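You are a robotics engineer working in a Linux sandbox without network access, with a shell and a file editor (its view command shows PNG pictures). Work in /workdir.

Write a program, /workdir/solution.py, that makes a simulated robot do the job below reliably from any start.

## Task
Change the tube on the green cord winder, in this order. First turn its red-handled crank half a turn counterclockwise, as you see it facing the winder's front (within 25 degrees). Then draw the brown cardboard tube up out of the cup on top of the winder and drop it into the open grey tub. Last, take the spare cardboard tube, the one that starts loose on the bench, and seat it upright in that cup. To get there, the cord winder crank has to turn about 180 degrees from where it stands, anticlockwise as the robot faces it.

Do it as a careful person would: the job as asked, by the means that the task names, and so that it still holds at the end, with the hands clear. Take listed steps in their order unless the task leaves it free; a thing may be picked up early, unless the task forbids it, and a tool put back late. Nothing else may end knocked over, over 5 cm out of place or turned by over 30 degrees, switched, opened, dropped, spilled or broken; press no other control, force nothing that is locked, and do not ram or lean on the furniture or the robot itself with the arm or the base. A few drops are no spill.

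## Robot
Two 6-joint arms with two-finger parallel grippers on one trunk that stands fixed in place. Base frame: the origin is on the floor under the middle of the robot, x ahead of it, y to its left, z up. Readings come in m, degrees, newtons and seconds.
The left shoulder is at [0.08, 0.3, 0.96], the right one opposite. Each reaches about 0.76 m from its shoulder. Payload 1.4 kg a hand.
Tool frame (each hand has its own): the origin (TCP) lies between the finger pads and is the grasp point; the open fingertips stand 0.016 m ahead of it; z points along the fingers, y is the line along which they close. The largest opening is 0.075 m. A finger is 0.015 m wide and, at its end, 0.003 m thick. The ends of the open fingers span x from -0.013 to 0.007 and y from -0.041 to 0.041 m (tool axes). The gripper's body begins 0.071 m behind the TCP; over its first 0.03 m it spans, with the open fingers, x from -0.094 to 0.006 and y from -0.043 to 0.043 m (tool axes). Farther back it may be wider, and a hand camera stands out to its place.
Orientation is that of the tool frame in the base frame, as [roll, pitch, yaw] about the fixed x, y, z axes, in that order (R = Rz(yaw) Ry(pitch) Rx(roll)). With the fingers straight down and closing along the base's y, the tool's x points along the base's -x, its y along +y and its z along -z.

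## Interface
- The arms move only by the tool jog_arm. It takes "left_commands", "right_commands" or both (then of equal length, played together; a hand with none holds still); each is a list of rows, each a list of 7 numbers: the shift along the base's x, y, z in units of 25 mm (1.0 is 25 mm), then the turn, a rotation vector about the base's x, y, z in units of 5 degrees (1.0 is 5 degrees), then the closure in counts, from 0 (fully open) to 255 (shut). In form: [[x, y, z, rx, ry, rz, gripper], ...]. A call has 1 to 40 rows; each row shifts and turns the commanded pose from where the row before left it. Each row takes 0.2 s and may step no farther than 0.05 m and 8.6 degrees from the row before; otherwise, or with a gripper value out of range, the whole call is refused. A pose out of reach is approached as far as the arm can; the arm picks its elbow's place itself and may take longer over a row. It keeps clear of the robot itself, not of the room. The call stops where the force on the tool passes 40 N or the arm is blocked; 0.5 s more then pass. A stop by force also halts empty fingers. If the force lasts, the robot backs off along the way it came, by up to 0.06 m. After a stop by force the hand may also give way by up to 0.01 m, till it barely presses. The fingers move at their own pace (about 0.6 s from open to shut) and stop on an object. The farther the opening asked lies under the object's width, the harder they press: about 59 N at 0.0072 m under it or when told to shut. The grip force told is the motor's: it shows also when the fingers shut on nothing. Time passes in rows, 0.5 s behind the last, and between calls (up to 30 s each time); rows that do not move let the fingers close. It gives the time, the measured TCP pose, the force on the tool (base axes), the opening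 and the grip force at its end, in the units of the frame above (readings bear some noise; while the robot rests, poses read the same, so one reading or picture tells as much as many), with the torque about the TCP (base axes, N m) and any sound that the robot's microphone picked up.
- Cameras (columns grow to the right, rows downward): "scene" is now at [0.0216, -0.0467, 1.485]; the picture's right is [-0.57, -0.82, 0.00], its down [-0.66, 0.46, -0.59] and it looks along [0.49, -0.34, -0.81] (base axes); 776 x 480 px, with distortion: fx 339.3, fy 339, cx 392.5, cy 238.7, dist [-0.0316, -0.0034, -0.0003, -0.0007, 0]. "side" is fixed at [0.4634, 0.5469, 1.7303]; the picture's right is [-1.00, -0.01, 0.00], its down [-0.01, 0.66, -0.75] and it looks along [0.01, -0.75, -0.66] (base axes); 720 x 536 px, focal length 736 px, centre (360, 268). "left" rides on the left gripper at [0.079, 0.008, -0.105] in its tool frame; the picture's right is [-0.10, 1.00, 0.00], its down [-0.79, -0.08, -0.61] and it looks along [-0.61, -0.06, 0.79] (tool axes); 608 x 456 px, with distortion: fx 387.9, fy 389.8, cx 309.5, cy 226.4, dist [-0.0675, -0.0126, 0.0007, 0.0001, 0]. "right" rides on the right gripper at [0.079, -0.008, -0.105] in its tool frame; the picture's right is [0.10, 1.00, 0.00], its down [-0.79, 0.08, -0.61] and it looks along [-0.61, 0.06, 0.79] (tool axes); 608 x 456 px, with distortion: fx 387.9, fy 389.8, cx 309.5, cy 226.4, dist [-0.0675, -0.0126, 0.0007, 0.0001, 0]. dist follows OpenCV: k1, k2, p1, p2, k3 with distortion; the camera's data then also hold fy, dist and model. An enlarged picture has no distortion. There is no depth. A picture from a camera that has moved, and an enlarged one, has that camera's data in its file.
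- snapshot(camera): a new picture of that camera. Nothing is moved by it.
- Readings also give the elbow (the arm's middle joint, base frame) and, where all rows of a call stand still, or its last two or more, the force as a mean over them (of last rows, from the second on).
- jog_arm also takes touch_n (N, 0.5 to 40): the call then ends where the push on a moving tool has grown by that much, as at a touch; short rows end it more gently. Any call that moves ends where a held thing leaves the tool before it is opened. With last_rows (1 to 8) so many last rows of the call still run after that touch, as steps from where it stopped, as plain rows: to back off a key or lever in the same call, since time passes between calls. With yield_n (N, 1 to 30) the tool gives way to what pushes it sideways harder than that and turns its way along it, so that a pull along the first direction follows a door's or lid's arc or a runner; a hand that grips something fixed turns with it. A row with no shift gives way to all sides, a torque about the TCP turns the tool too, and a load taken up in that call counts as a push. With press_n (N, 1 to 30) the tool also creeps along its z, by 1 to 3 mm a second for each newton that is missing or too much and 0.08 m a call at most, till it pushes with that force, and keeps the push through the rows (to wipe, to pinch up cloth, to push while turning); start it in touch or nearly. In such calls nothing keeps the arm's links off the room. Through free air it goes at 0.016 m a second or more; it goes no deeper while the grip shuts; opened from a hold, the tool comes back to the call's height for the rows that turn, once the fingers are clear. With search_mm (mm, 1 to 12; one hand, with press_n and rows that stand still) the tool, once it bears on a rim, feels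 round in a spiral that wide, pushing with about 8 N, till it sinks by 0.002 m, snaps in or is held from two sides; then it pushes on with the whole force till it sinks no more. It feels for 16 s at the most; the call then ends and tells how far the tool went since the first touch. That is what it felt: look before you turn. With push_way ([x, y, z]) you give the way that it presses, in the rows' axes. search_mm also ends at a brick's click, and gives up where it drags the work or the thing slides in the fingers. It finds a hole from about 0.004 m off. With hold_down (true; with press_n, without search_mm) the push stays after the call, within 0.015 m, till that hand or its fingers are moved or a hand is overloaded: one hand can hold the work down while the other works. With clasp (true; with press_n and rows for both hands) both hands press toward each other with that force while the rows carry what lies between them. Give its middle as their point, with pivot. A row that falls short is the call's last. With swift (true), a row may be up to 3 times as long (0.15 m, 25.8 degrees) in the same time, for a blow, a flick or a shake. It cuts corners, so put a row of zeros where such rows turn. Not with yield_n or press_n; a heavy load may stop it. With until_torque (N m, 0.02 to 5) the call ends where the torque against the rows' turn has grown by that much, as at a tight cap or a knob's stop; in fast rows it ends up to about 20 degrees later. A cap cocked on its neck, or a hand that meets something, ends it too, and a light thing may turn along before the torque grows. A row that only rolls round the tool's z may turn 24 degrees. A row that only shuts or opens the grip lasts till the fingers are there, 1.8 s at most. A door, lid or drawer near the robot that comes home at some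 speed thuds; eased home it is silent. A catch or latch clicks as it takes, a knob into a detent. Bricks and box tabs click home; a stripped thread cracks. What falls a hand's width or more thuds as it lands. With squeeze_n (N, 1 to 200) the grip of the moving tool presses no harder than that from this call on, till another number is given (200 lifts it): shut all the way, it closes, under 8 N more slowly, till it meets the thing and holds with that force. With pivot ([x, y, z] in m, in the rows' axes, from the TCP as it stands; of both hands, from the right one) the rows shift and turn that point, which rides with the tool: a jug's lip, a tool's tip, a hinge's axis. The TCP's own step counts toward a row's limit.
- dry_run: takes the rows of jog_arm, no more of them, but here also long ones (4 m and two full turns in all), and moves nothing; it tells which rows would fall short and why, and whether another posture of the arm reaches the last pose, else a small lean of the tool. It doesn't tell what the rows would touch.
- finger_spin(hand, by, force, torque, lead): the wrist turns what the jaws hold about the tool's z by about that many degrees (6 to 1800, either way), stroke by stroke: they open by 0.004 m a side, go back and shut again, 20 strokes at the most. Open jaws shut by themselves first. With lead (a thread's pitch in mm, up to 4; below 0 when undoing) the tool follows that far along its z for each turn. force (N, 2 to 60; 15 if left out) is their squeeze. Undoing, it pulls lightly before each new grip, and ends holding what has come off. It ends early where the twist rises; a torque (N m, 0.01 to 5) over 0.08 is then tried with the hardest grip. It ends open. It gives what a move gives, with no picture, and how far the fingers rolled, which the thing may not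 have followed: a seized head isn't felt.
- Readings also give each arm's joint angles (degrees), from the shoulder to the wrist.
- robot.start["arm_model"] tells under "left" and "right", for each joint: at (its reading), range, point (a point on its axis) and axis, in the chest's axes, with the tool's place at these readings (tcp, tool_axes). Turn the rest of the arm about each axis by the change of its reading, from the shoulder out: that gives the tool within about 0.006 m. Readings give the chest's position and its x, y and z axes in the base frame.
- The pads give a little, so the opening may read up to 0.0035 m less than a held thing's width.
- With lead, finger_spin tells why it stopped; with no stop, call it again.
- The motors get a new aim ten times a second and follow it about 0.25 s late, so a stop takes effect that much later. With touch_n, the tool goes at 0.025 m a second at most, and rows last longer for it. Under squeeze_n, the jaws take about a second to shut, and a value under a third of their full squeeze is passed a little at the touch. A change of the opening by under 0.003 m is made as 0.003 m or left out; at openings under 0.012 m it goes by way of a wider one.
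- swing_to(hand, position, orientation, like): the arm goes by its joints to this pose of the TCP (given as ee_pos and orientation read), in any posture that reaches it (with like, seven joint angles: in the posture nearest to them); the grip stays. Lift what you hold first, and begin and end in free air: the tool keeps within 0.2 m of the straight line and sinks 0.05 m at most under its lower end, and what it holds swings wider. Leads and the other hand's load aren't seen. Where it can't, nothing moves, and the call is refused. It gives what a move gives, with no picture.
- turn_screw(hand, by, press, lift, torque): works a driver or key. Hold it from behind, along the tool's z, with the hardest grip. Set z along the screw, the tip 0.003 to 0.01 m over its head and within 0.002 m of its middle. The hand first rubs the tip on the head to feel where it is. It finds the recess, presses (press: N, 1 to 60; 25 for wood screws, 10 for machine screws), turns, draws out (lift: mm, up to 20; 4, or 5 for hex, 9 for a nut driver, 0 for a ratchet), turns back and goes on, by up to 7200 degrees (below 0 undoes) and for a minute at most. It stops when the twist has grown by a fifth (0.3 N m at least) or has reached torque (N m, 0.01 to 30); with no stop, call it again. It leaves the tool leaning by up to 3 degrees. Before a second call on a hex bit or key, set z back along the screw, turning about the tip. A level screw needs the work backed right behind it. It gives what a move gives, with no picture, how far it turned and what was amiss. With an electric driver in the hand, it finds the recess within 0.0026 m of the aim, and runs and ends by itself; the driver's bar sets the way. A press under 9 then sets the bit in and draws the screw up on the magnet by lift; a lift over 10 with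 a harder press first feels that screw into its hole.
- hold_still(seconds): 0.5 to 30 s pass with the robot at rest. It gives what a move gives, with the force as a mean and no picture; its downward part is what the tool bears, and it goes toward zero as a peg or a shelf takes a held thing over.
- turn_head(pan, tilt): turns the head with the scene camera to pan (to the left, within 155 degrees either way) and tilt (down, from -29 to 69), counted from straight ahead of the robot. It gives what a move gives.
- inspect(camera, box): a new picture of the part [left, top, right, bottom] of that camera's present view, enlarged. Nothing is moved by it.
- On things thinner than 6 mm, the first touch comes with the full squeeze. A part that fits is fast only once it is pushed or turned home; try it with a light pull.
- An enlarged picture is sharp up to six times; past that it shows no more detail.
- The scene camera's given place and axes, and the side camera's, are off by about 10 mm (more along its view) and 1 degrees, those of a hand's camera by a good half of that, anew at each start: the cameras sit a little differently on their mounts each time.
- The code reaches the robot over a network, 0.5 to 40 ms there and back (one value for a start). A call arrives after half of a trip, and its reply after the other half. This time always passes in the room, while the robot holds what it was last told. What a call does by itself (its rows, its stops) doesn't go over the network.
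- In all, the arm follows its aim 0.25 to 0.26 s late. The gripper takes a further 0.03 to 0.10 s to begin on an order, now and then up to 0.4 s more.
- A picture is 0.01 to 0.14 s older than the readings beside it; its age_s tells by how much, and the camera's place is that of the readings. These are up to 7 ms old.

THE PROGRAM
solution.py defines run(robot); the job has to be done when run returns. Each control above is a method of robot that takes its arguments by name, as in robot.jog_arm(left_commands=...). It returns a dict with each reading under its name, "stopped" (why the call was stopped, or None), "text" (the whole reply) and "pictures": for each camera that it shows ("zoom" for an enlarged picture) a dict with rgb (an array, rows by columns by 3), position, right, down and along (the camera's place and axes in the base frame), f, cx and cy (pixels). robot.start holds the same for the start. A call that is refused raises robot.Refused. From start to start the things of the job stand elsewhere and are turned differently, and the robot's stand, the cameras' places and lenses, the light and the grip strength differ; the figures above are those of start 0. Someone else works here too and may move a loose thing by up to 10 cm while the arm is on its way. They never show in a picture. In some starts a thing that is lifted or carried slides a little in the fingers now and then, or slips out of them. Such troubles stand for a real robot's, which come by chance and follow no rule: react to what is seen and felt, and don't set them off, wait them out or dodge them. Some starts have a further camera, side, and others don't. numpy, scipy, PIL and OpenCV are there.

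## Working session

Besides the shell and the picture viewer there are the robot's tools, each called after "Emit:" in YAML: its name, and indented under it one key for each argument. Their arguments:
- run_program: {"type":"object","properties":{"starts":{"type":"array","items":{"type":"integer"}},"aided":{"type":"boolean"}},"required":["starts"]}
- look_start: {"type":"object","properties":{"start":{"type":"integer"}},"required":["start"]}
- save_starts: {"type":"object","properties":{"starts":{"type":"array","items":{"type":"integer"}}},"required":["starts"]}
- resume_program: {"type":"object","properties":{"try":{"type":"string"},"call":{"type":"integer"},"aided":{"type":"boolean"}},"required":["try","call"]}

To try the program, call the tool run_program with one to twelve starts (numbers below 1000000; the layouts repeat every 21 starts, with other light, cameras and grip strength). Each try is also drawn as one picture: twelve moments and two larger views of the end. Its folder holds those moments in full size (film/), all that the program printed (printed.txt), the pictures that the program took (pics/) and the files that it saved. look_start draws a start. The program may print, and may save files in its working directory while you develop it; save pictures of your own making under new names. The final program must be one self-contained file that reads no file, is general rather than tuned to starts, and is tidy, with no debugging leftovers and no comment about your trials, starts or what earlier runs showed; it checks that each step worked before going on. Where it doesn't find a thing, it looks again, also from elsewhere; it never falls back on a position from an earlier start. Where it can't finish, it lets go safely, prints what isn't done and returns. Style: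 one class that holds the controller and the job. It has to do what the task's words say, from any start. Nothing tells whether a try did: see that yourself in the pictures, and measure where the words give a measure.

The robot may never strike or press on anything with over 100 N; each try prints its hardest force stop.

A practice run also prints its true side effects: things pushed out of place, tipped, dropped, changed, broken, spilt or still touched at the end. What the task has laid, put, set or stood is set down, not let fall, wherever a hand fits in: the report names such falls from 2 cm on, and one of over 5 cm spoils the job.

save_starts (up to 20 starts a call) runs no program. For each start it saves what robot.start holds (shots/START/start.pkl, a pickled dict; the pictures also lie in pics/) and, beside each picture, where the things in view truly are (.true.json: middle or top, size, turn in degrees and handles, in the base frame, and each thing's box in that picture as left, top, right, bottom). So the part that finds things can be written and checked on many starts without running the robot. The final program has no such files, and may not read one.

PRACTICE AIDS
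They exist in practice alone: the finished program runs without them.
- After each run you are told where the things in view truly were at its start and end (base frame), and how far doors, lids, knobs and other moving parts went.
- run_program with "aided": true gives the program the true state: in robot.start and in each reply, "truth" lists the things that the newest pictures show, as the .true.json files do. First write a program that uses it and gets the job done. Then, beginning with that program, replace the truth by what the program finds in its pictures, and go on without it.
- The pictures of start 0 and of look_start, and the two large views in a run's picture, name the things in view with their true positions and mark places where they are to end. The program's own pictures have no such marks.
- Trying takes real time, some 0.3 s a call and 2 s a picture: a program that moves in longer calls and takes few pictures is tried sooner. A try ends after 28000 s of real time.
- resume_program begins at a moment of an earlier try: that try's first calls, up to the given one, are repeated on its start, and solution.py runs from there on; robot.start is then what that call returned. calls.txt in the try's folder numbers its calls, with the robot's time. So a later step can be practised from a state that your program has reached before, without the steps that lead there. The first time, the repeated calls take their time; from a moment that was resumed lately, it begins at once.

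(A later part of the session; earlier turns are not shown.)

Emit:
run_program:
  starts: [489563,510501,531439,552377,573315,594253,615191,636129,657067,678005]

```text
start 489563: the program ran to its end; ended at 163 s after 132 calls; force stops 0; side effects: none; picture: runs/018_start489563/film.png
truly, at the start (base frame, m): cord winder crank middle [0.511, -0.25, 0.997], turned to -0.0 degrees (shut 0.0, open 360.0); cardboard core middle [0.59, -0.25, 1.051], turned 180.0 degrees; tag tub middle [0.651, -0.03, 0.89], turned -50.0 degrees; cardboard core middle [0.493, -0.23, 0.895], turned 68.0 degrees; cord winder cup seat top [0.59, -0.25, 1.015], turned -90.0 degrees; cord winder cup middle [0.59, -0.25, 1.021], turned to -0.0 degrees (shut 0.0, open 360.0); bare screen middle [0.7, 0.3, 0.871], turned -90.0 degrees; cone of draw cord middle [0.713, -0.25, 0.933], turned -180.0 degrees
truly, at the end (base frame, m): cord winder crank middle [0.511, -0.249, 0.933], turned to -178.5 degrees (shut 0.0, open 360.0); cardboard core middle [0.631, -0.039, 0.899], turned 18.0 degrees; tag tub middle [0.651, -0.03, 0.89], turned -51.0 degrees; cardboard core middle [0.589, -0.25, 1.051], turned 84.0 degrees; cord winder cup seat top [0.59, -0.25, 1.015], turned 95.0 degrees; cord winder cup middle [0.59, -0.25, 1.021], turned to -535.4 degrees (shut 0.0, open 360.0)
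truly, parts that move: cord winder crank turns from 0 (shut) to 360 (open) degrees: -0 at the start, -178.5 to -0 on the way, -178.5 at the end; cord winder cup turns from 0 (shut) to 360 (open) degrees: -0 at the start, -535.4 to 0.1 on the way, -535.4 at the end; ticket printer clear key slides from 0 (shut) to 2 (open) mm: -0 at the start, -0 to -0 on the way, -0 at the end; ticket printer seven key slides from 0 (shut) to 2 (open) mm: -0 at the start, -0 to -0 on the way, -0 at the end; ticket printer four key slides from 0 (shut) to 2 (open) mm: -0 at the start, -0 to -0 on the way, -0 at the end; ticket printer zero key slides from 0 (shut) to 2 (open) mm: -0 at the start, -0 to -0 on the way, -0 at the end; ticket printer eight key slides from 0 (shut) to 2 (open) mm: -0 at the start, -0 to -0 on the way, -0 at the end; ticket printer one key slides from 0 (shut) to 2 (open) mm: -0 at the start, -0 to -0 on the way, -0 at the end
Done: drawing the arms back
Done: finding the things
Done: turning the crank
Done: dropping the old tube into the tub
Done: seating the spare tube

start 510501: the program ran to its end; ended at 169 s after 133 calls; force stops 0; side effects: none; picture: runs/018_start510501/film.png
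truly, at the start (base frame, m): cord winder crank middle [0.511, -0.15, 0.997], turned to -0.0 degrees (shut 0.0, open 360.0); cardboard core middle [0.59, -0.15, 1.051], turned 180.0 degrees; tag tub middle [0.523, 0.107, 0.89], turned 20.0 degrees; cardboard core middle [0.486, -0.053, 0.895], turned 124.0 degrees; cord winder cup seat top [0.59, -0.15, 1.015], turned -90.0 degrees; cord winder cup middle [0.59, -0.15, 1.021], turned to -0.0 degrees (shut 0.0, open 360.0); bare screen middle [0.7, 0.4, 0.871], turned -90.0 degrees; ticket printer clear key middle [0.699, -0.489, 0.928], slid to -0.0 (shut 0.0, open 0.002); ticket printer zero key middle [0.699, -0.51, 0.928], slid to -0.0 (shut 0.0, open 0.002); ticket printer seven key middle [0.713, -0.489, 0.941], slid to -0.0 (shut 0.0, open 0.002); ticket printer ok key middle [0.699, -0.531, 0.928], slid to -0.0 (shut 0.0, open 0.002); ticket printer eight key middle [0.713, -0.51, 0.941], slid to -0.0 (shut 0.0, open 0.002); ticket printer four key middle [0.727, -0.489, 0.954], slid to -0.0 (shut 0.0, open 0.002); ticket printer nine key middle [0.713, -0.531, 0.941], slid to -0.0 (shut 0.0, open 0.002); ticket printer five key middle [0.727, -0.51, 0.954], slid to -0.0 (shut 0.0, open 0.002); ticket printer one key middle [0.741, -0.489, 0.967], slid to -0.0 (shut 0.0, open 0.002)
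truly, at the end (base frame, m): cord winder crank middle [0.511, -0.149, 0.933], turned to -178.8 degrees (shut 0.0, open 360.0); cardboard core middle [0.523, 0.111, 0.899], turned 29.0 degrees; tag tub middle [0.523, 0.107, 0.89], turned 20.0 degrees; cardboard core middle [0.592, -0.149, 1.051], turned 136.0 degrees; cord winder cup seat top [0.59, -0.15, 1.015], turned 94.0 degrees; cord winder cup middle [0.59, -0.15, 1.021], turned to -536.5 degrees (shut 0.0, open 360.0); ticket printer clear key middle [0.699, -0.489, 0.928], slid to -0.0 (shut 0.0, open 0.002); ticket printer zero key middle [0.699, -0.51, 0.928], slid to -0.0 (shut 0.0, open 0.002); bare screen middle [0.7, 0.4, 0.871], turned -90.0 degrees
truly, parts that move: cord winder crank turns from 0 (shut) to 360 (open) degrees: -0 at the start, -178.8 to -0 on the way, -178.8 at the end; cord winder cup turns from 0 (shut) to 360 (open) degrees: -0 at the start, -536.5 to -0 on the way, -536.5 at the end; ticket printer clear key slides from 0 (shut) to 2 (open) mm: -0 at the start, -0 to -0 on the way, -0 at the end; ticket printer zero key slides from 0 (shut) to 2 (open) mm: -0 at the start, -0 to -0 on the way, -0 at the end; ticket printer seven key slides from 0 (shut) to 2 (open) mm: -0 at the start, -0 to -0 on the way, -0 at the end; ticket printer ok key slides from 0 (shut) to 2 (open) mm: -0 at the start, -0 to -0 on the way, -0 at the end; ticket printer eight key slides from 0 (shut) to 2 (open) mm: -0 at the start, -0 to -0 on the way, -0 at the end; ticket printer four key slides from 0 (shut) to 2 (open) mm: -0 at the start, -0 to -0 on the way, -0 at the end
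Done: drawing the arms back
Done: finding the things
Done: turning the crank
Done: dropping the old tube into the tub
Done: seating the spare tube

start 531439: the program ran to its end; ended at 171 s after 134 calls; force stops 0; side effects: none; picture: runs/018_start531439/film.png
truly, at the start (base frame, m): cord winder crank middle [0.561, -0.15, 0.997], turned to -0.0 degrees (shut 0.0, open 360.0); cardboard core middle [0.64, -0.15, 1.051], turned 180.0 degrees; tag tub middle [0.694, 0.039, 0.89], turned -179.0 degrees; cardboard core middle [0.557, -0.076, 0.895], turned 127.0 degrees; cord winder cup seat top [0.64, -0.15, 1.015], turned -90.0 degrees; cord winder cup middle [0.64, -0.15, 1.021], turned to -0.0 degrees (shut 0.0, open 360.0); bare screen middle [0.75, 0.4, 0.871], turned -90.0 degrees; ticket printer clear key middle [0.749, -0.489, 0.928], slid to -0.0 (shut 0.0, open 0.002); ticket printer zero key middle [0.749, -0.51, 0.928], slid to -0.0 (shut 0.0, open 0.002); ticket printer seven key middle [0.763, -0.489, 0.941], slid to -0.0 (shut 0.0, open 0.002); ticket printer ok key middle [0.749, -0.531, 0.928], slid to -0.0 (shut 0.0, open 0.002); ticket printer eight key middle [0.763, -0.51, 0.941], slid to -0.0 (shut 0.0, open 0.002); cone of draw cord middle [0.79, -0.124, 0.933], turned -180.0 degrees; ticket printer four key middle [0.777, -0.489, 0.954], slid to -0.0 (shut 0.0, open 0.002); ticket printer nine key middle [0.763, -0.531, 0.941], slid to -0.0 (shut 0.0, open 0.002); ticket printer five key middle [0.777, -0.51, 0.954], slid to -0.0 (shut 0.0, open 0.002)
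truly, at the end (base frame, m): cord winder crank middle [0.561, -0.149, 0.933], turned to -179.1 degrees (shut 0.0, open 360.0); cardboard core middle [0.679, 0.028, 0.899], turned 17.0 degrees; tag tub middle [0.694, 0.039, 0.89], turned -179.0 degrees; cardboard core middle [0.638, -0.15, 1.051], turned 161.0 degrees; cord winder cup seat top [0.64, -0.15, 1.015], turned 93.0 degrees; cord winder cup middle [0.64, -0.15, 1.021], turned to -537.3 degrees (shut 0.0, open 360.0)
truly, parts that move: cord winder crank turns from 0 (shut) to 360 (open) degrees: -0 at the start, -179.1 to -0 on the way, -179.1 at the end; cord winder cup turns from 0 (shut) to 360 (open) degrees: -0 at the start, -537.3 to -0 on the way, -537.3 at the end; ticket printer clear key slides from 0 (shut) to 2 (open) mm: -0 at the start, -0 to -0 on the way, -0 at the end; ticket printer zero key slides from 0 (shut) to 2 (open) mm: -0 at the start, -0 to -0 on the way, -0 at the end; ticket printer seven key slides from 0 (shut) to 2 (open) mm: -0 at the start, -0 to -0 on the way, -0 at the end; ticket printer ok key slides from 0 (shut) to 2 (open) mm: -0 at the start, -0 to -0 on the way, -0 at the end; ticket printer eight key slides from 0 (shut) to 2 (open) mm: -0 at the start, -0 to -0 on the way, -0 at the end; ticket printer four key slides from 0 (shut) to 2 (open) mm: -0 at the start, -0 to -0 on the way, -0 at the end
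Done: drawing the arms back
Done: finding the things
Done: turning the crank
Done: dropping the old tube into the tub
Done: seating the spare tube

start 552377: the program ran to its end; ended at 140 s after 109 calls; force stops 0; side effects: none; picture: runs/018_start552377/film.png
truly, at the start (base frame, m): cord winder crank middle [0.511, -0.15, 0.997], turned to -0.0 degrees (shut 0.0, open 360.0); cardboard core middle [0.59, -0.15, 1.051], turned 180.0 degrees; tag tub middle [0.621, 0.119, 0.89], turned -143.0 degrees; cardboard core middle [0.492, -0.029, 0.895], turned -43.0 degrees; cord winder cup seat top [0.59, -0.15, 1.015], turned -90.0 degrees; cord winder cup middle [0.59, -0.15, 1.021], turned to -0.0 degrees (shut 0.0, open 360.0); bare screen middle [0.7, 0.4, 0.871], turned -90.0 degrees; cone of draw cord middle [0.74, -0.173, 0.933], turned 180.0 degrees; ticket printer four key middle [0.727, -0.489, 0.954], slid to -0.0 (shut 0.0, open 0.002); ticket printer nine key middle [0.713, -0.531, 0.941], slid to -0.0 (shut 0.0, open 0.002); ticket printer five key middle [0.727, -0.51, 0.954], slid to -0.0 (shut 0.0, open 0.002); ticket printer one key middle [0.741, -0.489, 0.967], slid to -0.0 (shut 0.0, open 0.002); ticket printer six key middle [0.727, -0.531, 0.954], slid to -0.0 (shut 0.0, open 0.002); ticket printer two key middle [0.741, -0.51, 0.967], slid to -0.0 (shut 0.0, open 0.002); ticket printer power switch middle [0.709, -0.575, 0.948], slid to 0.0 (shut 0.0, open 0.016); ticket printer three key middle [0.741, -0.531, 0.967], slid to -0.0 (shut 0.0, open 0.002)
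truly, at the end (base frame, m): cord winder crank middle [0.511, -0.15, 0.933], turned to -179.3 degrees (shut 0.0, open 360.0); cardboard core middle [0.637, 0.123, 0.899], turned 30.0 degrees; tag tub middle [0.621, 0.119, 0.89], turned -143.0 degrees; cardboard core middle [0.59, -0.15, 1.051], turned -58.0 degrees; cord winder cup seat top [0.59, -0.15, 1.015], turned 92.0 degrees; cord winder cup middle [0.59, -0.15, 1.021], turned to -538.0 degrees (shut 0.0, open 360.0); ticket printer clear key middle [0.699, -0.489, 0.928], slid to -0.0 (shut 0.0, open 0.002); ticket printer zero key middle [0.699, -0.51, 0.928], slid to -0.0 (shut 0.0, open 0.002); ticket printer ok key middle [0.699, -0.531, 0.928], slid to -0.0 (shut 0.0, open 0.002); ticket printer seven key middle [0.713, -0.489, 0.941], slid to -0.0 (shut 0.0, open 0.002); ticket printer eight key middle [0.713, -0.51, 0.941], slid to -0.0 (shut 0.0, open 0.002); ticket printer nine key middle [0.713, -0.531, 0.941], slid to -0.0 (shut 0.0, open 0.002); ticket printer four key middle [0.727, -0.489, 0.954], slid to -0.0 (shut 0.0, open 0.002); ticket printer five key middle [0.727, -0.51, 0.954], slid to -0.0 (shut 0.0, open 0.002)
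truly, parts that move: cord winder crank turns from 0 (shut) to 360 (open) degrees: -0 at the start, -179.4 to -0 on the way, -179.3 at the end; cord winder cup turns from 0 (shut) to 360 (open) degrees: -0 at the start, -538.1 to -0 on the way, -538 at the end; ticket printer four key slides from 0 (shut) to 2 (open) mm: -0 at the start, -0 to -0 on the way, -0 at the end; ticket printer nine key slides from 0 (shut) to 2 (open) mm: -0 at the start, -0 to -0 on the way, -0 at the end; ticket printer five key slides from 0 (shut) to 2 (open) mm: -0 at the start, -0 to -0 on the way, -0 at the end; ticket printer one key slides from 0 (shut) to 2 (open) mm: -0 at the start, -0 to -0 on the way, -0 at the end; ticket printer six key slides from 0 (shut) to 2 (open) mm: -0 at the start, -0 to -0 on the way, -0 at the end; ticket printer two key slides from 0 (shut) to 2 (open) mm: -0 at the start, -0 to -0 on the way, -0 at the end
Done: drawing the arms back
Done: finding the things
Done: turning the crank
Done: dropping the old tube into the tub
Done: seating the spare tube

start 573315: the program ran to its end; ended at 150 s after 120 calls; force stops 0; side effects: none; picture: runs/018_start573315/film.png
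truly, at the start (base frame, m): cord winder crank middle [0.561, -0.15, 0.997], turned to -0.0 degrees (shut 0.0, open 360.0); cardboard core middle [0.64, -0.15, 1.051], turned 180.0 degrees; tag tub middle [0.604, 0.178, 0.89], turned 165.0 degrees; cardboard core middle [0.61, -0.041, 0.895], turned 58.0 degrees; cord winder cup seat top [0.64, -0.15, 1.015], turned -90.0 degrees; cord winder cup middle [0.64, -0.15, 1.021], turned to -0.0 degrees (shut 0.0, open 360.0); bare screen middle [0.75, 0.4, 0.871], turned -90.0 degrees; ticket printer clear key middle [0.749, -0.489, 0.928], slid to -0.0 (shut 0.0, open 0.002); ticket printer zero key middle [0.749, -0.51, 0.928], slid to -0.0 (shut 0.0, open 0.002); ticket printer seven key middle [0.763, -0.489, 0.941], slid to -0.0 (shut 0.0, open 0.002); ticket printer ok key middle [0.749, -0.531, 0.928], slid to -0.0 (shut 0.0, open 0.002); ticket printer eight key middle [0.763, -0.51, 0.941], slid to -0.0 (shut 0.0, open 0.002); ticket printer four key middle [0.777, -0.489, 0.954], slid to -0.0 (shut 0.0, open 0.002); ticket printer nine key middle [0.763, -0.531, 0.941], slid to -0.0 (shut 0.0, open 0.002); ticket printer five key middle [0.777, -0.51, 0.954], slid to -0.0 (shut 0.0, open 0.002); ticket printer one key middle [0.791, -0.489, 0.967], slid to -0.0 (shut 0.0, open 0.002)
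truly, at the end (base frame, m): cord winder crank middle [0.561, -0.152, 0.933], turned to -183.1 degrees (shut 0.0, open 360.0); cardboard core middle [0.621, 0.185, 0.899], turned 23.0 degrees; tag tub middle [0.604, 0.178, 0.89], turned 165.0 degrees; cardboard core middle [0.638, -0.15, 1.051], turned 76.0 degrees; cord winder cup seat top [0.64, -0.15, 1.015], turned 81.0 degrees; cord winder cup middle [0.64, -0.15, 1.021], turned to -549.4 degrees (shut 0.0, open 360.0)
truly, parts that move: cord winder crank turns from 0 (shut) to 360 (open) degrees: -0 at the start, -183.1 to -0 on the way, -183.1 at the end; cord winder cup turns from 0 (shut) to 360 (open) degrees: -0 at the start, -549.4 to -0 on the way, -549.4 at the end; ticket printer clear key slides from 0 (shut) to 2 (open) mm: -0 at the start, -0 to -0 on the way, -0 at the end; ticket printer zero key slides from 0 (shut) to 2 (open) mm: -0 at the start, -0 to -0 on the way, -0 at the end; ticket printer seven key slides from 0 (shut) to 2 (open) mm: -0 at the start, -0 to -0 on the way, -0 at the end; ticket printer ok key slides from 0 (shut) to 2 (open) mm: -0 at the start, -0 to -0 on the way, -0 at the end; ticket printer eight key slides from 0 (shut) to 2 (open) mm: -0 at the start, -0 to -0 on the way, -0 at the end; ticket printer four key slides from 0 (shut) to 2 (open) mm: -0 at the start, -0 to -0 on the way, -0 at the end
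Done: drawing the arms back
Done: finding the things
Done: turning the crank
Done: dropping the old tube into the tub
Done: seating the spare tube

start 594253: the program ran to its end; ended at 136 s after 99 calls; force stops 0; side effects: none; picture: runs/018_start594253/film.png
truly, at the start (base frame, m): cord winder crank middle [0.561, -0.2, 0.997], turned to -0.0 degrees (shut 0.0, open 360.0); cardboard core middle [0.64, -0.2, 1.051], turned 180.0 degrees; tag tub middle [0.566, 0.068, 0.89], turned 102.0 degrees; cardboard core middle [0.704, 0.005, 0.895], turned -102.0 degrees; cord winder cup seat top [0.64, -0.2, 1.015], turned -90.0 degrees; cord winder cup middle [0.64, -0.2, 1.021], turned to -0.0 degrees (shut 0.0, open 360.0); bare screen middle [0.75, 0.35, 0.871], turned -90.0 degrees; cone of draw cord middle [0.79, -0.176, 0.933], turned -180.0 degrees; ticket printer clear key middle [0.749, -0.539, 0.928], slid to -0.0 (shut 0.0, open 0.002); ticket printer zero key middle [0.749, -0.56, 0.928], slid to -0.0 (shut 0.0, open 0.002); ticket printer seven key middle [0.763, -0.539, 0.941], slid to -0.0 (shut 0.0, open 0.002)
truly, at the end (base frame, m): cord winder crank middle [0.561, -0.2, 0.933], turned to -180.0 degrees (shut 0.0, open 360.0); cardboard core middle [0.567, 0.068, 0.899], turned 25.0 degrees; tag tub middle [0.566, 0.068, 0.89], turned 102.0 degrees; cardboard core middle [0.64, -0.201, 1.051], turned -120.0 degrees; cord winder cup seat top [0.64, -0.2, 1.015], turned 90.0 degrees; cord winder cup middle [0.64, -0.2, 1.021], turned to -540.1 degrees (shut 0.0, open 360.0)
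truly, parts that move: cord winder crank turns from 0 (shut) to 360 (open) degrees: -0 at the start, -180 to -0 on the way, -180 at the end; cord winder cup turns from 0 (shut) to 360 (open) degrees: -0 at the start, -540.1 to -0 on the way, -540.1 at the end; ticket printer clear key slides from 0 (shut) to 2 (open) mm: -0 at the start, -0 to -0 on the way, -0 at the end; ticket printer zero key slides from 0 (shut) to 2 (open) mm: -0 at the start, -0 to -0 on the way, -0 at the end; ticket printer seven key slides from 0 (shut) to 2 (open) mm: -0 at the start, -0 to -0 on the way, -0 at the end; ticket printer four key slides from 0 (shut) to 2 (open) mm: -0 at the start, -0 to -0 on the way, -0 at the end; ticket printer one key slides from 0 (shut) to 2 (open) mm: -0 at the start, -0 to -0 on the way, -0 at the end; ticket printer eight key slides from 0 (shut) to 2 (open) mm: -0 at the start, -0 to -0 on the way, -0 at the end
Done: drawing the arms back
Done: finding the things
Done: turning the crank
Done: dropping the old tube into the tub
Done: seating the spare tube

start 615191: the program ran to its end; ended at 140 s after 104 calls; force stops 0; side effects: none; picture: runs/018_start615191/film.png
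truly, at the start (base frame, m): cord winder crank middle [0.561, -0.2, 0.997], turned to -0.0 degrees (shut 0.0, open 360.0); cardboard core middle [0.637, -0.202, 1.051], turned 117.0 degrees; tag tub middle [0.594, 0.143, 0.89], turned 6.0 degrees; cardboard core middle [0.721, -0.081, 0.895], turned 152.0 degrees; cord winder cup seat top [0.64, -0.2, 1.015], turned -90.0 degrees; cord winder cup middle [0.64, -0.2, 1.021], turned to -0.0 degrees (shut 0.0, open 360.0); bare screen middle [0.75, 0.35, 0.871], turned -90.0 degrees; cone of draw cord middle [0.79, -0.172, 0.933], turned 180.0 degrees; ticket printer clear key middle [0.749, -0.539, 0.928], slid to -0.0 (shut 0.0, open 0.002); ticket printer zero key middle [0.749, -0.56, 0.928], slid to -0.0 (shut 0.0, open 0.002); ticket printer seven key middle [0.763, -0.539, 0.941], slid to -0.0 (shut 0.0, open 0.002)
truly, at the end (base frame, m): cord winder crank middle [0.561, -0.199, 0.933], turned to -178.4 degrees (shut 0.0, open 360.0); cardboard core middle [0.593, 0.148, 0.899], turned -29.0 degrees; tag tub middle [0.594, 0.143, 0.89], turned 6.0 degrees; cardboard core middle [0.641, -0.2, 1.051], turned 162.0 degrees; cord winder cup seat top [0.64, -0.2, 1.015], turned 95.0 degrees; cord winder cup middle [0.64, -0.2, 1.021], turned to -535.3 degrees (shut 0.0, open 360.0)
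truly, parts that move: cord winder crank turns from 0 (shut) to 360 (open) degrees: -0 at the start, -178.4 to -0 on the way, -178.4 at the end; cord winder cup turns from 0 (shut) to 360 (open) degrees: -0 at the start, -535.3 to -0 on the way, -535.3 at the end; ticket printer clear key slides from 0 (shut) to 2 (open) mm: -0 at the start, -0 to -0 on the way, -0 at the end; ticket printer zero key slides from 0 (shut) to 2 (open) mm: -0 at the start, -0 to -0 on the way, -0 at the end; ticket printer seven key slides from 0 (shut) to 2 (open) mm: -0 at the start, -0 to -0 on the way, -0 at the end; ticket printer four key slides from 0 (shut) to 2 (open) mm: -0 at the start, -0 to -0 on the way, -0 at the end; ticket printer one key slides from 0 (shut) to 2 (open) mm: -0 at the start, -0 to -0 on the way, -0 at the end; ticket printer eight key slides from 0 (shut) to 2 (open) mm: -0 at the start, -0 to -0 on the way, -0 at the end
Done: drawing the arms back
Done: finding the things
Done: turning the crank
Done: dropping the old tube into the tub
Done: seating the spare tube

start 636129: the program ran to its end; ended at 137 s after 106 calls; force stops 0; side effects: none; picture: runs/018_start636129/film.png
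truly, at the start (base frame, m): cord winder crank middle [0.511, -0.2, 0.997], turned to -0.0 degrees (shut 0.0, open 360.0); cardboard core middle [0.59, -0.2, 1.051], turned 180.0 degrees; tag tub middle [0.533, 0.081, 0.89], turned 148.0 degrees; cardboard core middle [0.561, -0.071, 0.895], turned -62.0 degrees; cord winder cup seat top [0.59, -0.2, 1.015], turned -90.0 degrees; cord winder cup middle [0.59, -0.2, 1.021], turned to -0.0 degrees (shut 0.0, open 360.0); bare screen middle [0.7, 0.35, 0.871], turned -90.0 degrees; cone of draw cord middle [0.767, -0.2, 0.933], turned 180.0 degrees; ticket printer seven key middle [0.713, -0.539, 0.941], slid to -0.0 (shut 0.0, open 0.002); ticket printer eight key middle [0.713, -0.56, 0.941], slid to -0.0 (shut 0.0, open 0.002); ticket printer four key middle [0.727, -0.539, 0.954], slid to -0.0 (shut 0.0, open 0.002); ticket printer five key middle [0.727, -0.56, 0.954], slid to -0.0 (shut 0.0, open 0.002); ticket printer nine key middle [0.713, -0.581, 0.941], slid to -0.0 (shut 0.0, open 0.002); ticket printer one key middle [0.741, -0.539, 0.967], slid to -0.0 (shut 0.0, open 0.002); ticket printer six key middle [0.727, -0.581, 0.954], slid to -0.0 (shut 0.0, open 0.002); ticket printer two key middle [0.741, -0.56, 0.967], slid to -0.0 (shut 0.0, open 0.002)
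truly, at the end (base frame, m): cord winder crank middle [0.511, -0.201, 0.933], turned to -181.4 degrees (shut 0.0, open 360.0); cardboard core middle [0.538, 0.083, 0.899], turned 30.0 degrees; tag tub middle [0.533, 0.081, 0.89], turned 148.0 degrees; cardboard core middle [0.59, -0.2, 1.051], turned -49.0 degrees; cord winder cup seat top [0.59, -0.2, 1.015], turned 86.0 degrees; cord winder cup middle [0.59, -0.2, 1.021], turned to -544.1 degrees (shut 0.0, open 360.0); ticket printer clear key middle [0.699, -0.539, 0.928], slid to -0.0 (shut 0.0, open 0.002); ticket printer zero key middle [0.699, -0.56, 0.928], slid to -0.0 (shut 0.0, open 0.002)
truly, parts that move: cord winder crank turns from 0 (shut) to 360 (open) degrees: -0 at the start, -181.4 to -0 on the way, -181.4 at the end; cord winder cup turns from 0 (shut) to 360 (open) degrees: -0 at the start, -544.1 to -0 on the way, -544.1 at the end; ticket printer seven key slides from 0 (shut) to 2 (open) mm: -0 at the start, -0 to -0 on the way, -0 at the end; ticket printer eight key slides from 0 (shut) to 2 (open) mm: -0 at the start, -0 to -0 on the way, -0 at the end; ticket printer four key slides from 0 (shut) to 2 (open) mm: -0 at the start, -0 to -0 on the way, -0 at the end; ticket printer five key slides from 0 (shut) to 2 (open) mm: -0 at the start, -0 to -0 on the way, -0 at the end; ticket printer nine key slides from 0 (shut) to 2 (open) mm: -0 at the start, -0 to -0 on the way, -0 at the end; ticket printer one key slides from 0 (shut) to 2 (open) mm: -0 at the start, -0 to -0 on the way, -0 at the end
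Done: drawing the arms back
Done: finding the things
Done: turning the crank
Done: dropping the old tube into the tub
Done: seating the spare tube

start 657067: the program ran to its end; ended at 129 s after 98 calls; force stops 0; side effects: none; picture: runs/018_start657067/film.png
truly, at the start (base frame, m): cord winder crank middle [0.511, -0.25, 0.997], turned to -0.0 degrees (shut 0.0, open 360.0); cardboard core middle [0.59, -0.25, 1.051], turned 180.0 degrees; tag tub middle [0.586, 0.008, 0.89], turned 116.0 degrees; cardboard core middle [0.473, -0.108, 0.895], turned -103.0 degrees; cord winder cup seat top [0.59, -0.25, 1.015], turned -90.0 degrees; cord winder cup middle [0.59, -0.25, 1.021], turned to -0.0 degrees (shut 0.0, open 360.0); cone of draw cord middle [0.688, -0.25, 0.932], turned -180.0 degrees; bare screen middle [0.7, 0.3, 0.871], turned -90.0 degrees; ticket printer clear key middle [0.699, -0.589, 0.928], slid to -0.0 (shut 0.0, open 0.002); ticket printer seven key middle [0.713, -0.589, 0.941], slid to -0.0 (shut 0.0, open 0.002); ticket printer zero key middle [0.699, -0.61, 0.928], slid to -0.0 (shut 0.0, open 0.002); ticket printer four key middle [0.727, -0.589, 0.954], slid to -0.0 (shut 0.0, open 0.002); ticket printer eight key middle [0.713, -0.61, 0.941], slid to -0.0 (shut 0.0, open 0.002); ticket printer ok key middle [0.699, -0.631, 0.928], slid to -0.0 (shut 0.0, open 0.002)
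truly, at the end (base frame, m): cord winder crank middle [0.511, -0.249, 0.933], turned to -177.5 degrees (shut 0.0, open 360.0); cardboard core middle [0.587, 0.01, 0.899], turned 27.0 degrees; tag tub middle [0.586, 0.008, 0.89], turned 116.0 degrees; cardboard core middle [0.589, -0.249, 1.051], turned -123.0 degrees; cord winder cup seat top [0.59, -0.25, 1.015], turned 98.0 degrees; cord winder cup middle [0.59, -0.25, 1.021], turned to -532.5 degrees (shut 0.0, open 360.0); cone of draw cord middle [0.688, -0.25, 0.932], turned -180.0 degrees
truly, parts that move: cord winder crank turns from 0 (shut) to 360 (open) degrees: -0 at the start, -177.5 to -0 on the way, -177.5 at the end; cord winder cup turns from 0 (shut) to 360 (open) degrees: -0 at the start, -532.5 to -0 on the way, -532.5 at the end; ticket printer clear key slides from 0 (shut) to 2 (open) mm: -0 at the start, -0 to -0 on the way, -0 at the end; ticket printer seven key slides from 0 (shut) to 2 (open) mm: -0 at the start, -0 to -0 on the way, -0 at the end; ticket printer zero key slides from 0 (shut) to 2 (open) mm: -0 at the start, -0 to -0 on the way, -0 at the end; ticket printer four key slides from 0 (shut) to 2 (open) mm: -0 at the start, -0 to -0 on the way, -0 at the end; ticket printer eight key slides from 0 (shut) to 2 (open) mm: -0 at the start, -0 to -0 on the way, -0 at the end; ticket printer ok key slides from 0 (shut) to 2 (open) mm: -0 at the start, -0 to -0 on the way, -0 at the end
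Done: drawing the arms back
Done: finding the things
Done: turning the crank
Done: dropping the old tube into the tub
Done: seating the spare tube

start 678005: the program ran to its end; ended at 216 s after 161 calls; force stops 0; side effects: none; picture: runs/018_start678005/film.png
truly, at the start (base frame, m): cord winder crank middle [0.561, -0.15, 0.997], turned to -0.0 degrees (shut 0.0, open 360.0); cardboard core middle [0.64, -0.15, 1.051], turned 180.0 degrees; tag tub middle [0.697, 0.102, 0.89], turned -122.0 degrees; cardboard core middle [0.571, 0.017, 0.895], turned -42.0 degrees; cord winder cup seat top [0.64, -0.15, 1.015], turned -90.0 degrees; cord winder cup middle [0.64, -0.15, 1.021], turned to -0.0 degrees (shut 0.0, open 360.0); bare screen middle [0.75, 0.4, 0.871], turned -90.0 degrees; ticket printer clear key middle [0.749, -0.489, 0.928], slid to -0.0 (shut 0.0, open 0.002); ticket printer zero key middle [0.749, -0.51, 0.928], slid to -0.0 (shut 0.0, open 0.002); ticket printer seven key middle [0.763, -0.489, 0.941], slid to -0.0 (shut 0.0, open 0.002); ticket printer ok key middle [0.749, -0.531, 0.928], slid to -0.0 (shut 0.0, open 0.002); ticket printer eight key middle [0.763, -0.51, 0.941], slid to -0.0 (shut 0.0, open 0.002); ticket printer four key middle [0.777, -0.489, 0.954], slid to -0.0 (shut 0.0, open 0.002); cone of draw cord middle [0.79, -0.122, 0.933], turned 180.0 degrees; ticket printer nine key middle [0.763, -0.531, 0.941], slid to -0.0 (shut 0.0, open 0.002); ticket printer five key middle [0.777, -0.51, 0.954], slid to -0.0 (shut 0.0, open 0.002)
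truly, at the end (base frame, m): cord winder crank middle [0.561, -0.149, 0.933], turned to -178.9 degrees (shut 0.0, open 360.0); cardboard core middle [0.705, 0.096, 0.899], turned -3.0 degrees; tag tub middle [0.697, 0.102, 0.89], turned -122.0 degrees; cardboard core middle [0.64, -0.15, 1.051], turned -51.0 degrees; cord winder cup seat top [0.64, -0.15, 1.015], turned 93.0 degrees; cord winder cup middle [0.64, -0.15, 1.021], turned to -536.8 degrees (shut 0.0, open 360.0)
truly, parts that move: cord winder crank turns from 0 (shut) to 360 (open) degrees: -0 at the start, -178.9 to -0 on the way, -178.9 at the end; cord winder cup turns from 0 (shut) to 360 (open) degrees: -0 at the start, -536.8 to -0 on the way, -536.8 at the end; ticket printer clear key slides from 0 (shut) to 2 (open) mm: -0 at the start, -0 to -0 on the way, -0 at the end; ticket printer zero key slides from 0 (shut) to 2 (open) mm: -0 at the start, -0 to -0 on the way, -0 at the end; ticket printer seven key slides from 0 (shut) to 2 (open) mm: -0 at the start, -0 to -0 on the way, -0 at the end; ticket printer ok key slides from 0 (shut) to 2 (open) mm: -0 at the start, -0 to -0 on the way, -0 at the end; ticket printer eight key slides from 0 (shut) to 2 (open) mm: -0 at the start, -0 to -0 on the way, -0 at the end; ticket printer four key slides from 0 (shut) to 2 (open) mm: -0 at the start, -0 to -0 on the way, -0 at the end
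Done: drawing the arms back
Done: finding the things
Done: turning the crank
Done: dropping the old tube into the tub
Done: seating the spare tube
```

View /workdir/runs/017_start301121/film.png

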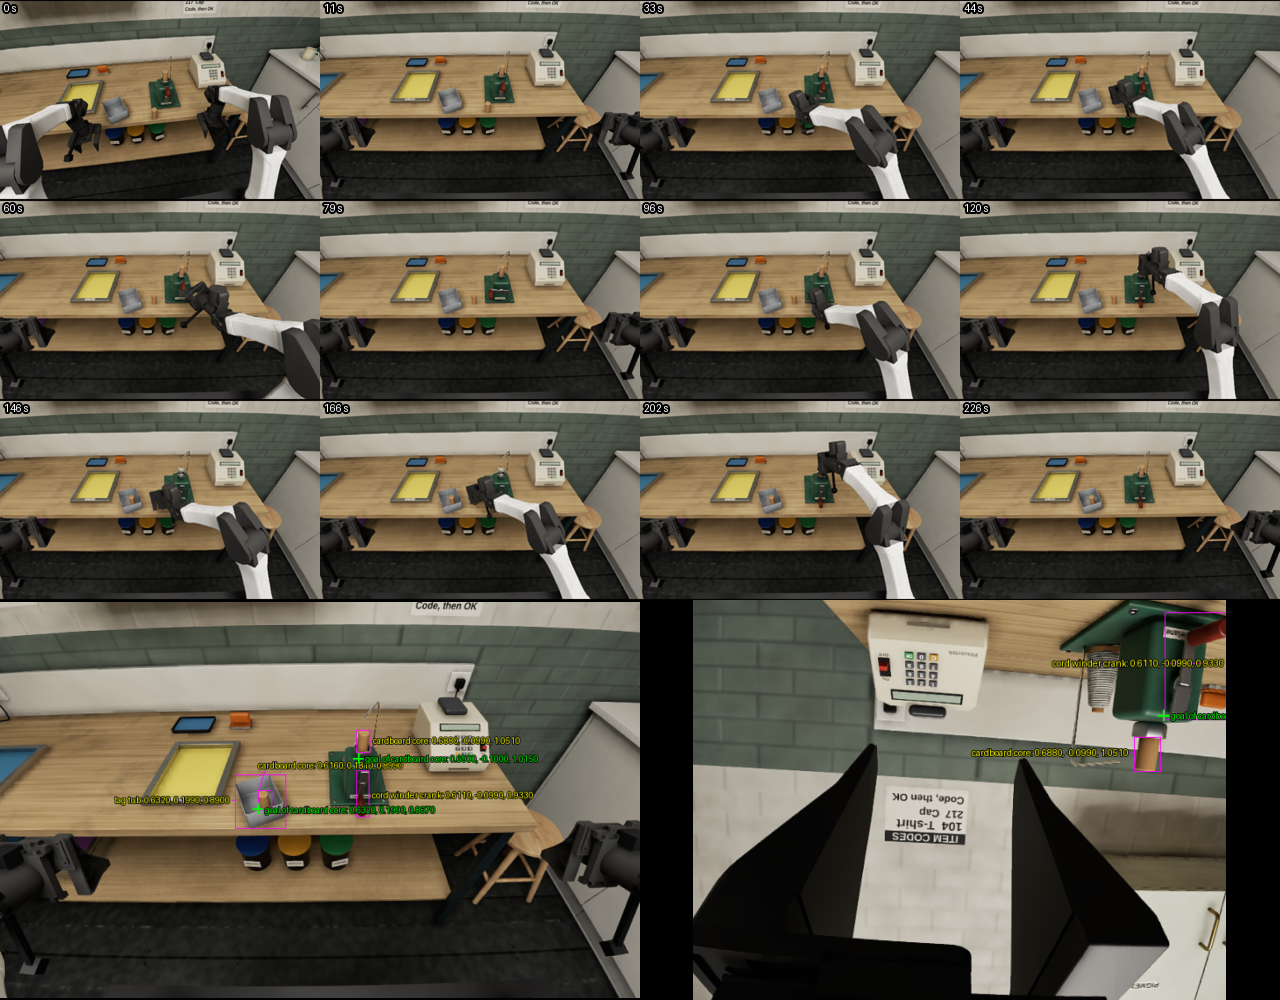

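```bash
cd /workdir && ls runs/018_start678005 runs/018_start678005/film | head -40; head -5 runs/018_start678005/calls.txt; echo; cat runs/01[78]_*/printed.txt | sort | uniq -c; grep -il -E "thud|slip|stopped|blocked" runs/01[78]_*/calls.txt; grep -c hold_still runs/01[78]_*/calls.txt | grep -v ':0'
python3 - <<'E'
import glob,cv2,numpy as np
ims=[]
for d in sorted(glob.glob('/workdir/runs/018_*')):
    im=cv2.imread(d+'/film.png')
    t=im[400:600,960:1280]
    t=cv2.resize(t[20:140,80:260],(450,300),interpolation=cv2.INTER_CUBIC)
    cv2.putText(t,d.split('start')[1],(5,20),0,0.7,(0,255,255),2)
    ims.append(t)
ims+= [np.zeros_like(ims[0])]*2
cv2.imwrite('/workdir/view/ends018.png',np.vstack([np.hstack(ims[i:i+3]) for i in range(0,12,3)]))
E
cat src/[a-e]_*.py | cmp - solution.py && echo final-build-in-place
```

```text
runs/018_start678005:
calls.txt
film
film.png
pics
printed.txt
solution.py

runs/018_start678005/film:
00_0s.png
01_11s.png
02_31s.png
03_43s.png
04_59s.png
05_80s.png
06_99s.png
07_121s.png
08_143s.png
09_160s.png
10_188s.png
11_216s.png
1 3.6 s jog_arm
2 7.2 s jog_arm
3 8.4 s turn_head
4 8.5 s snapshot
5 10.9 s turn_head

     21 Done: drawing the arms back
     21 Done: dropping the old tube into the tub
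     21 Done: finding the things
     21 Done: seating the spare tube
     21 Done: turning the crank
final-build-in-place
```

View /workdir/view/ends018.png

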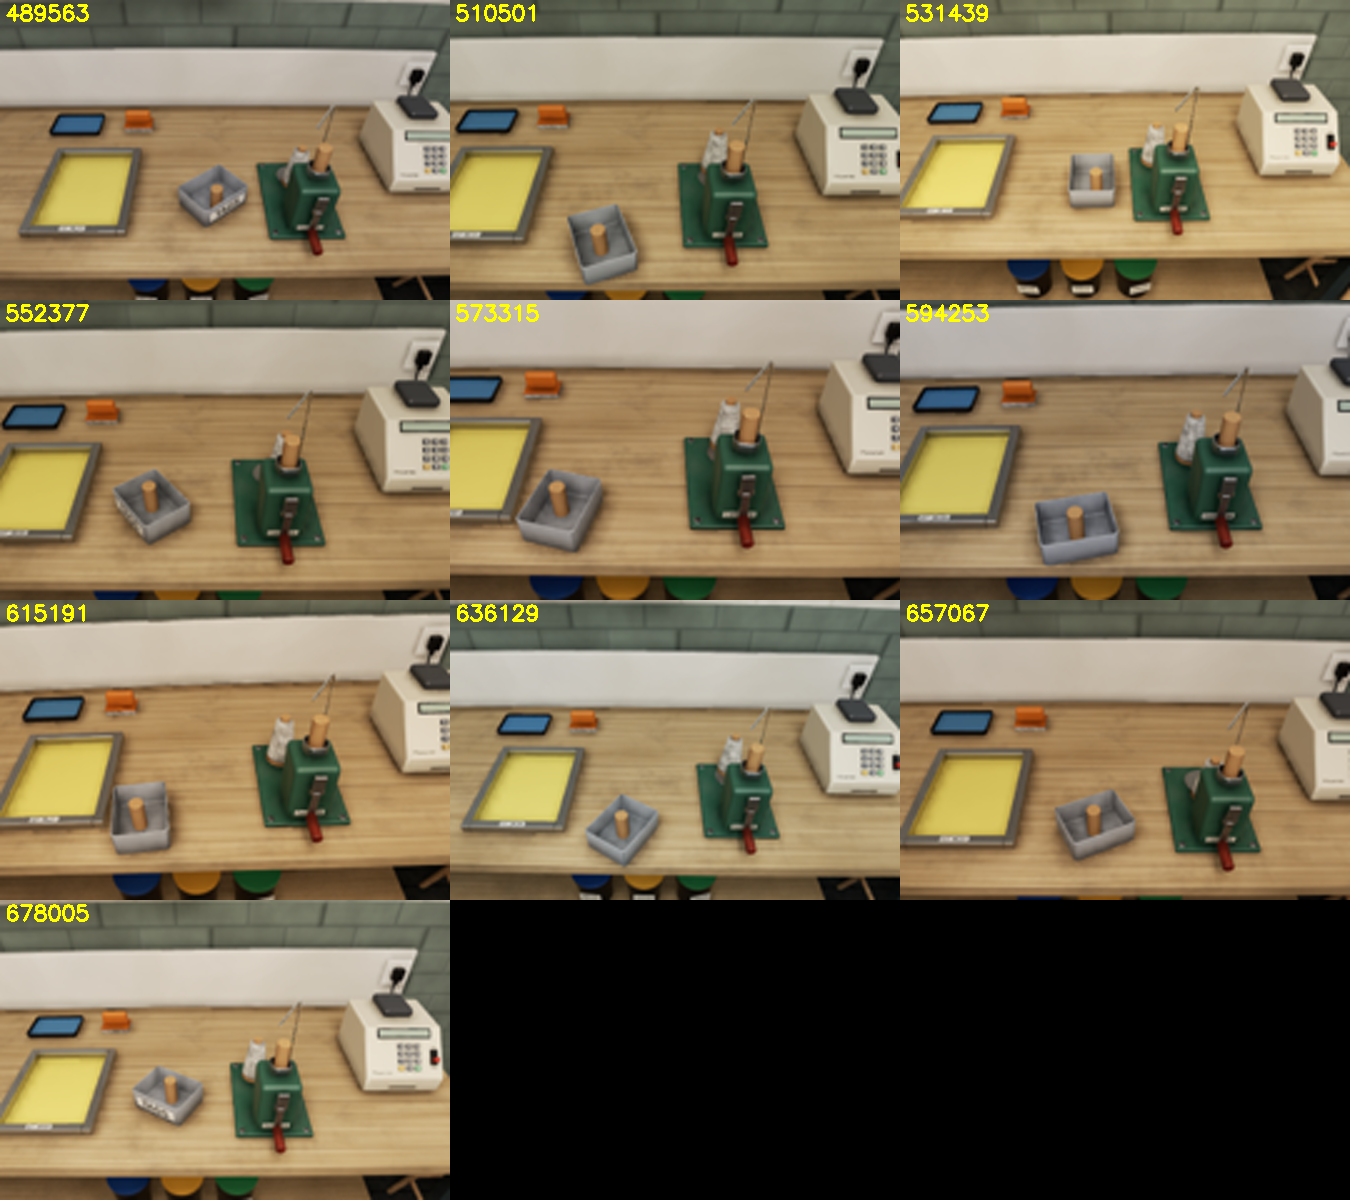

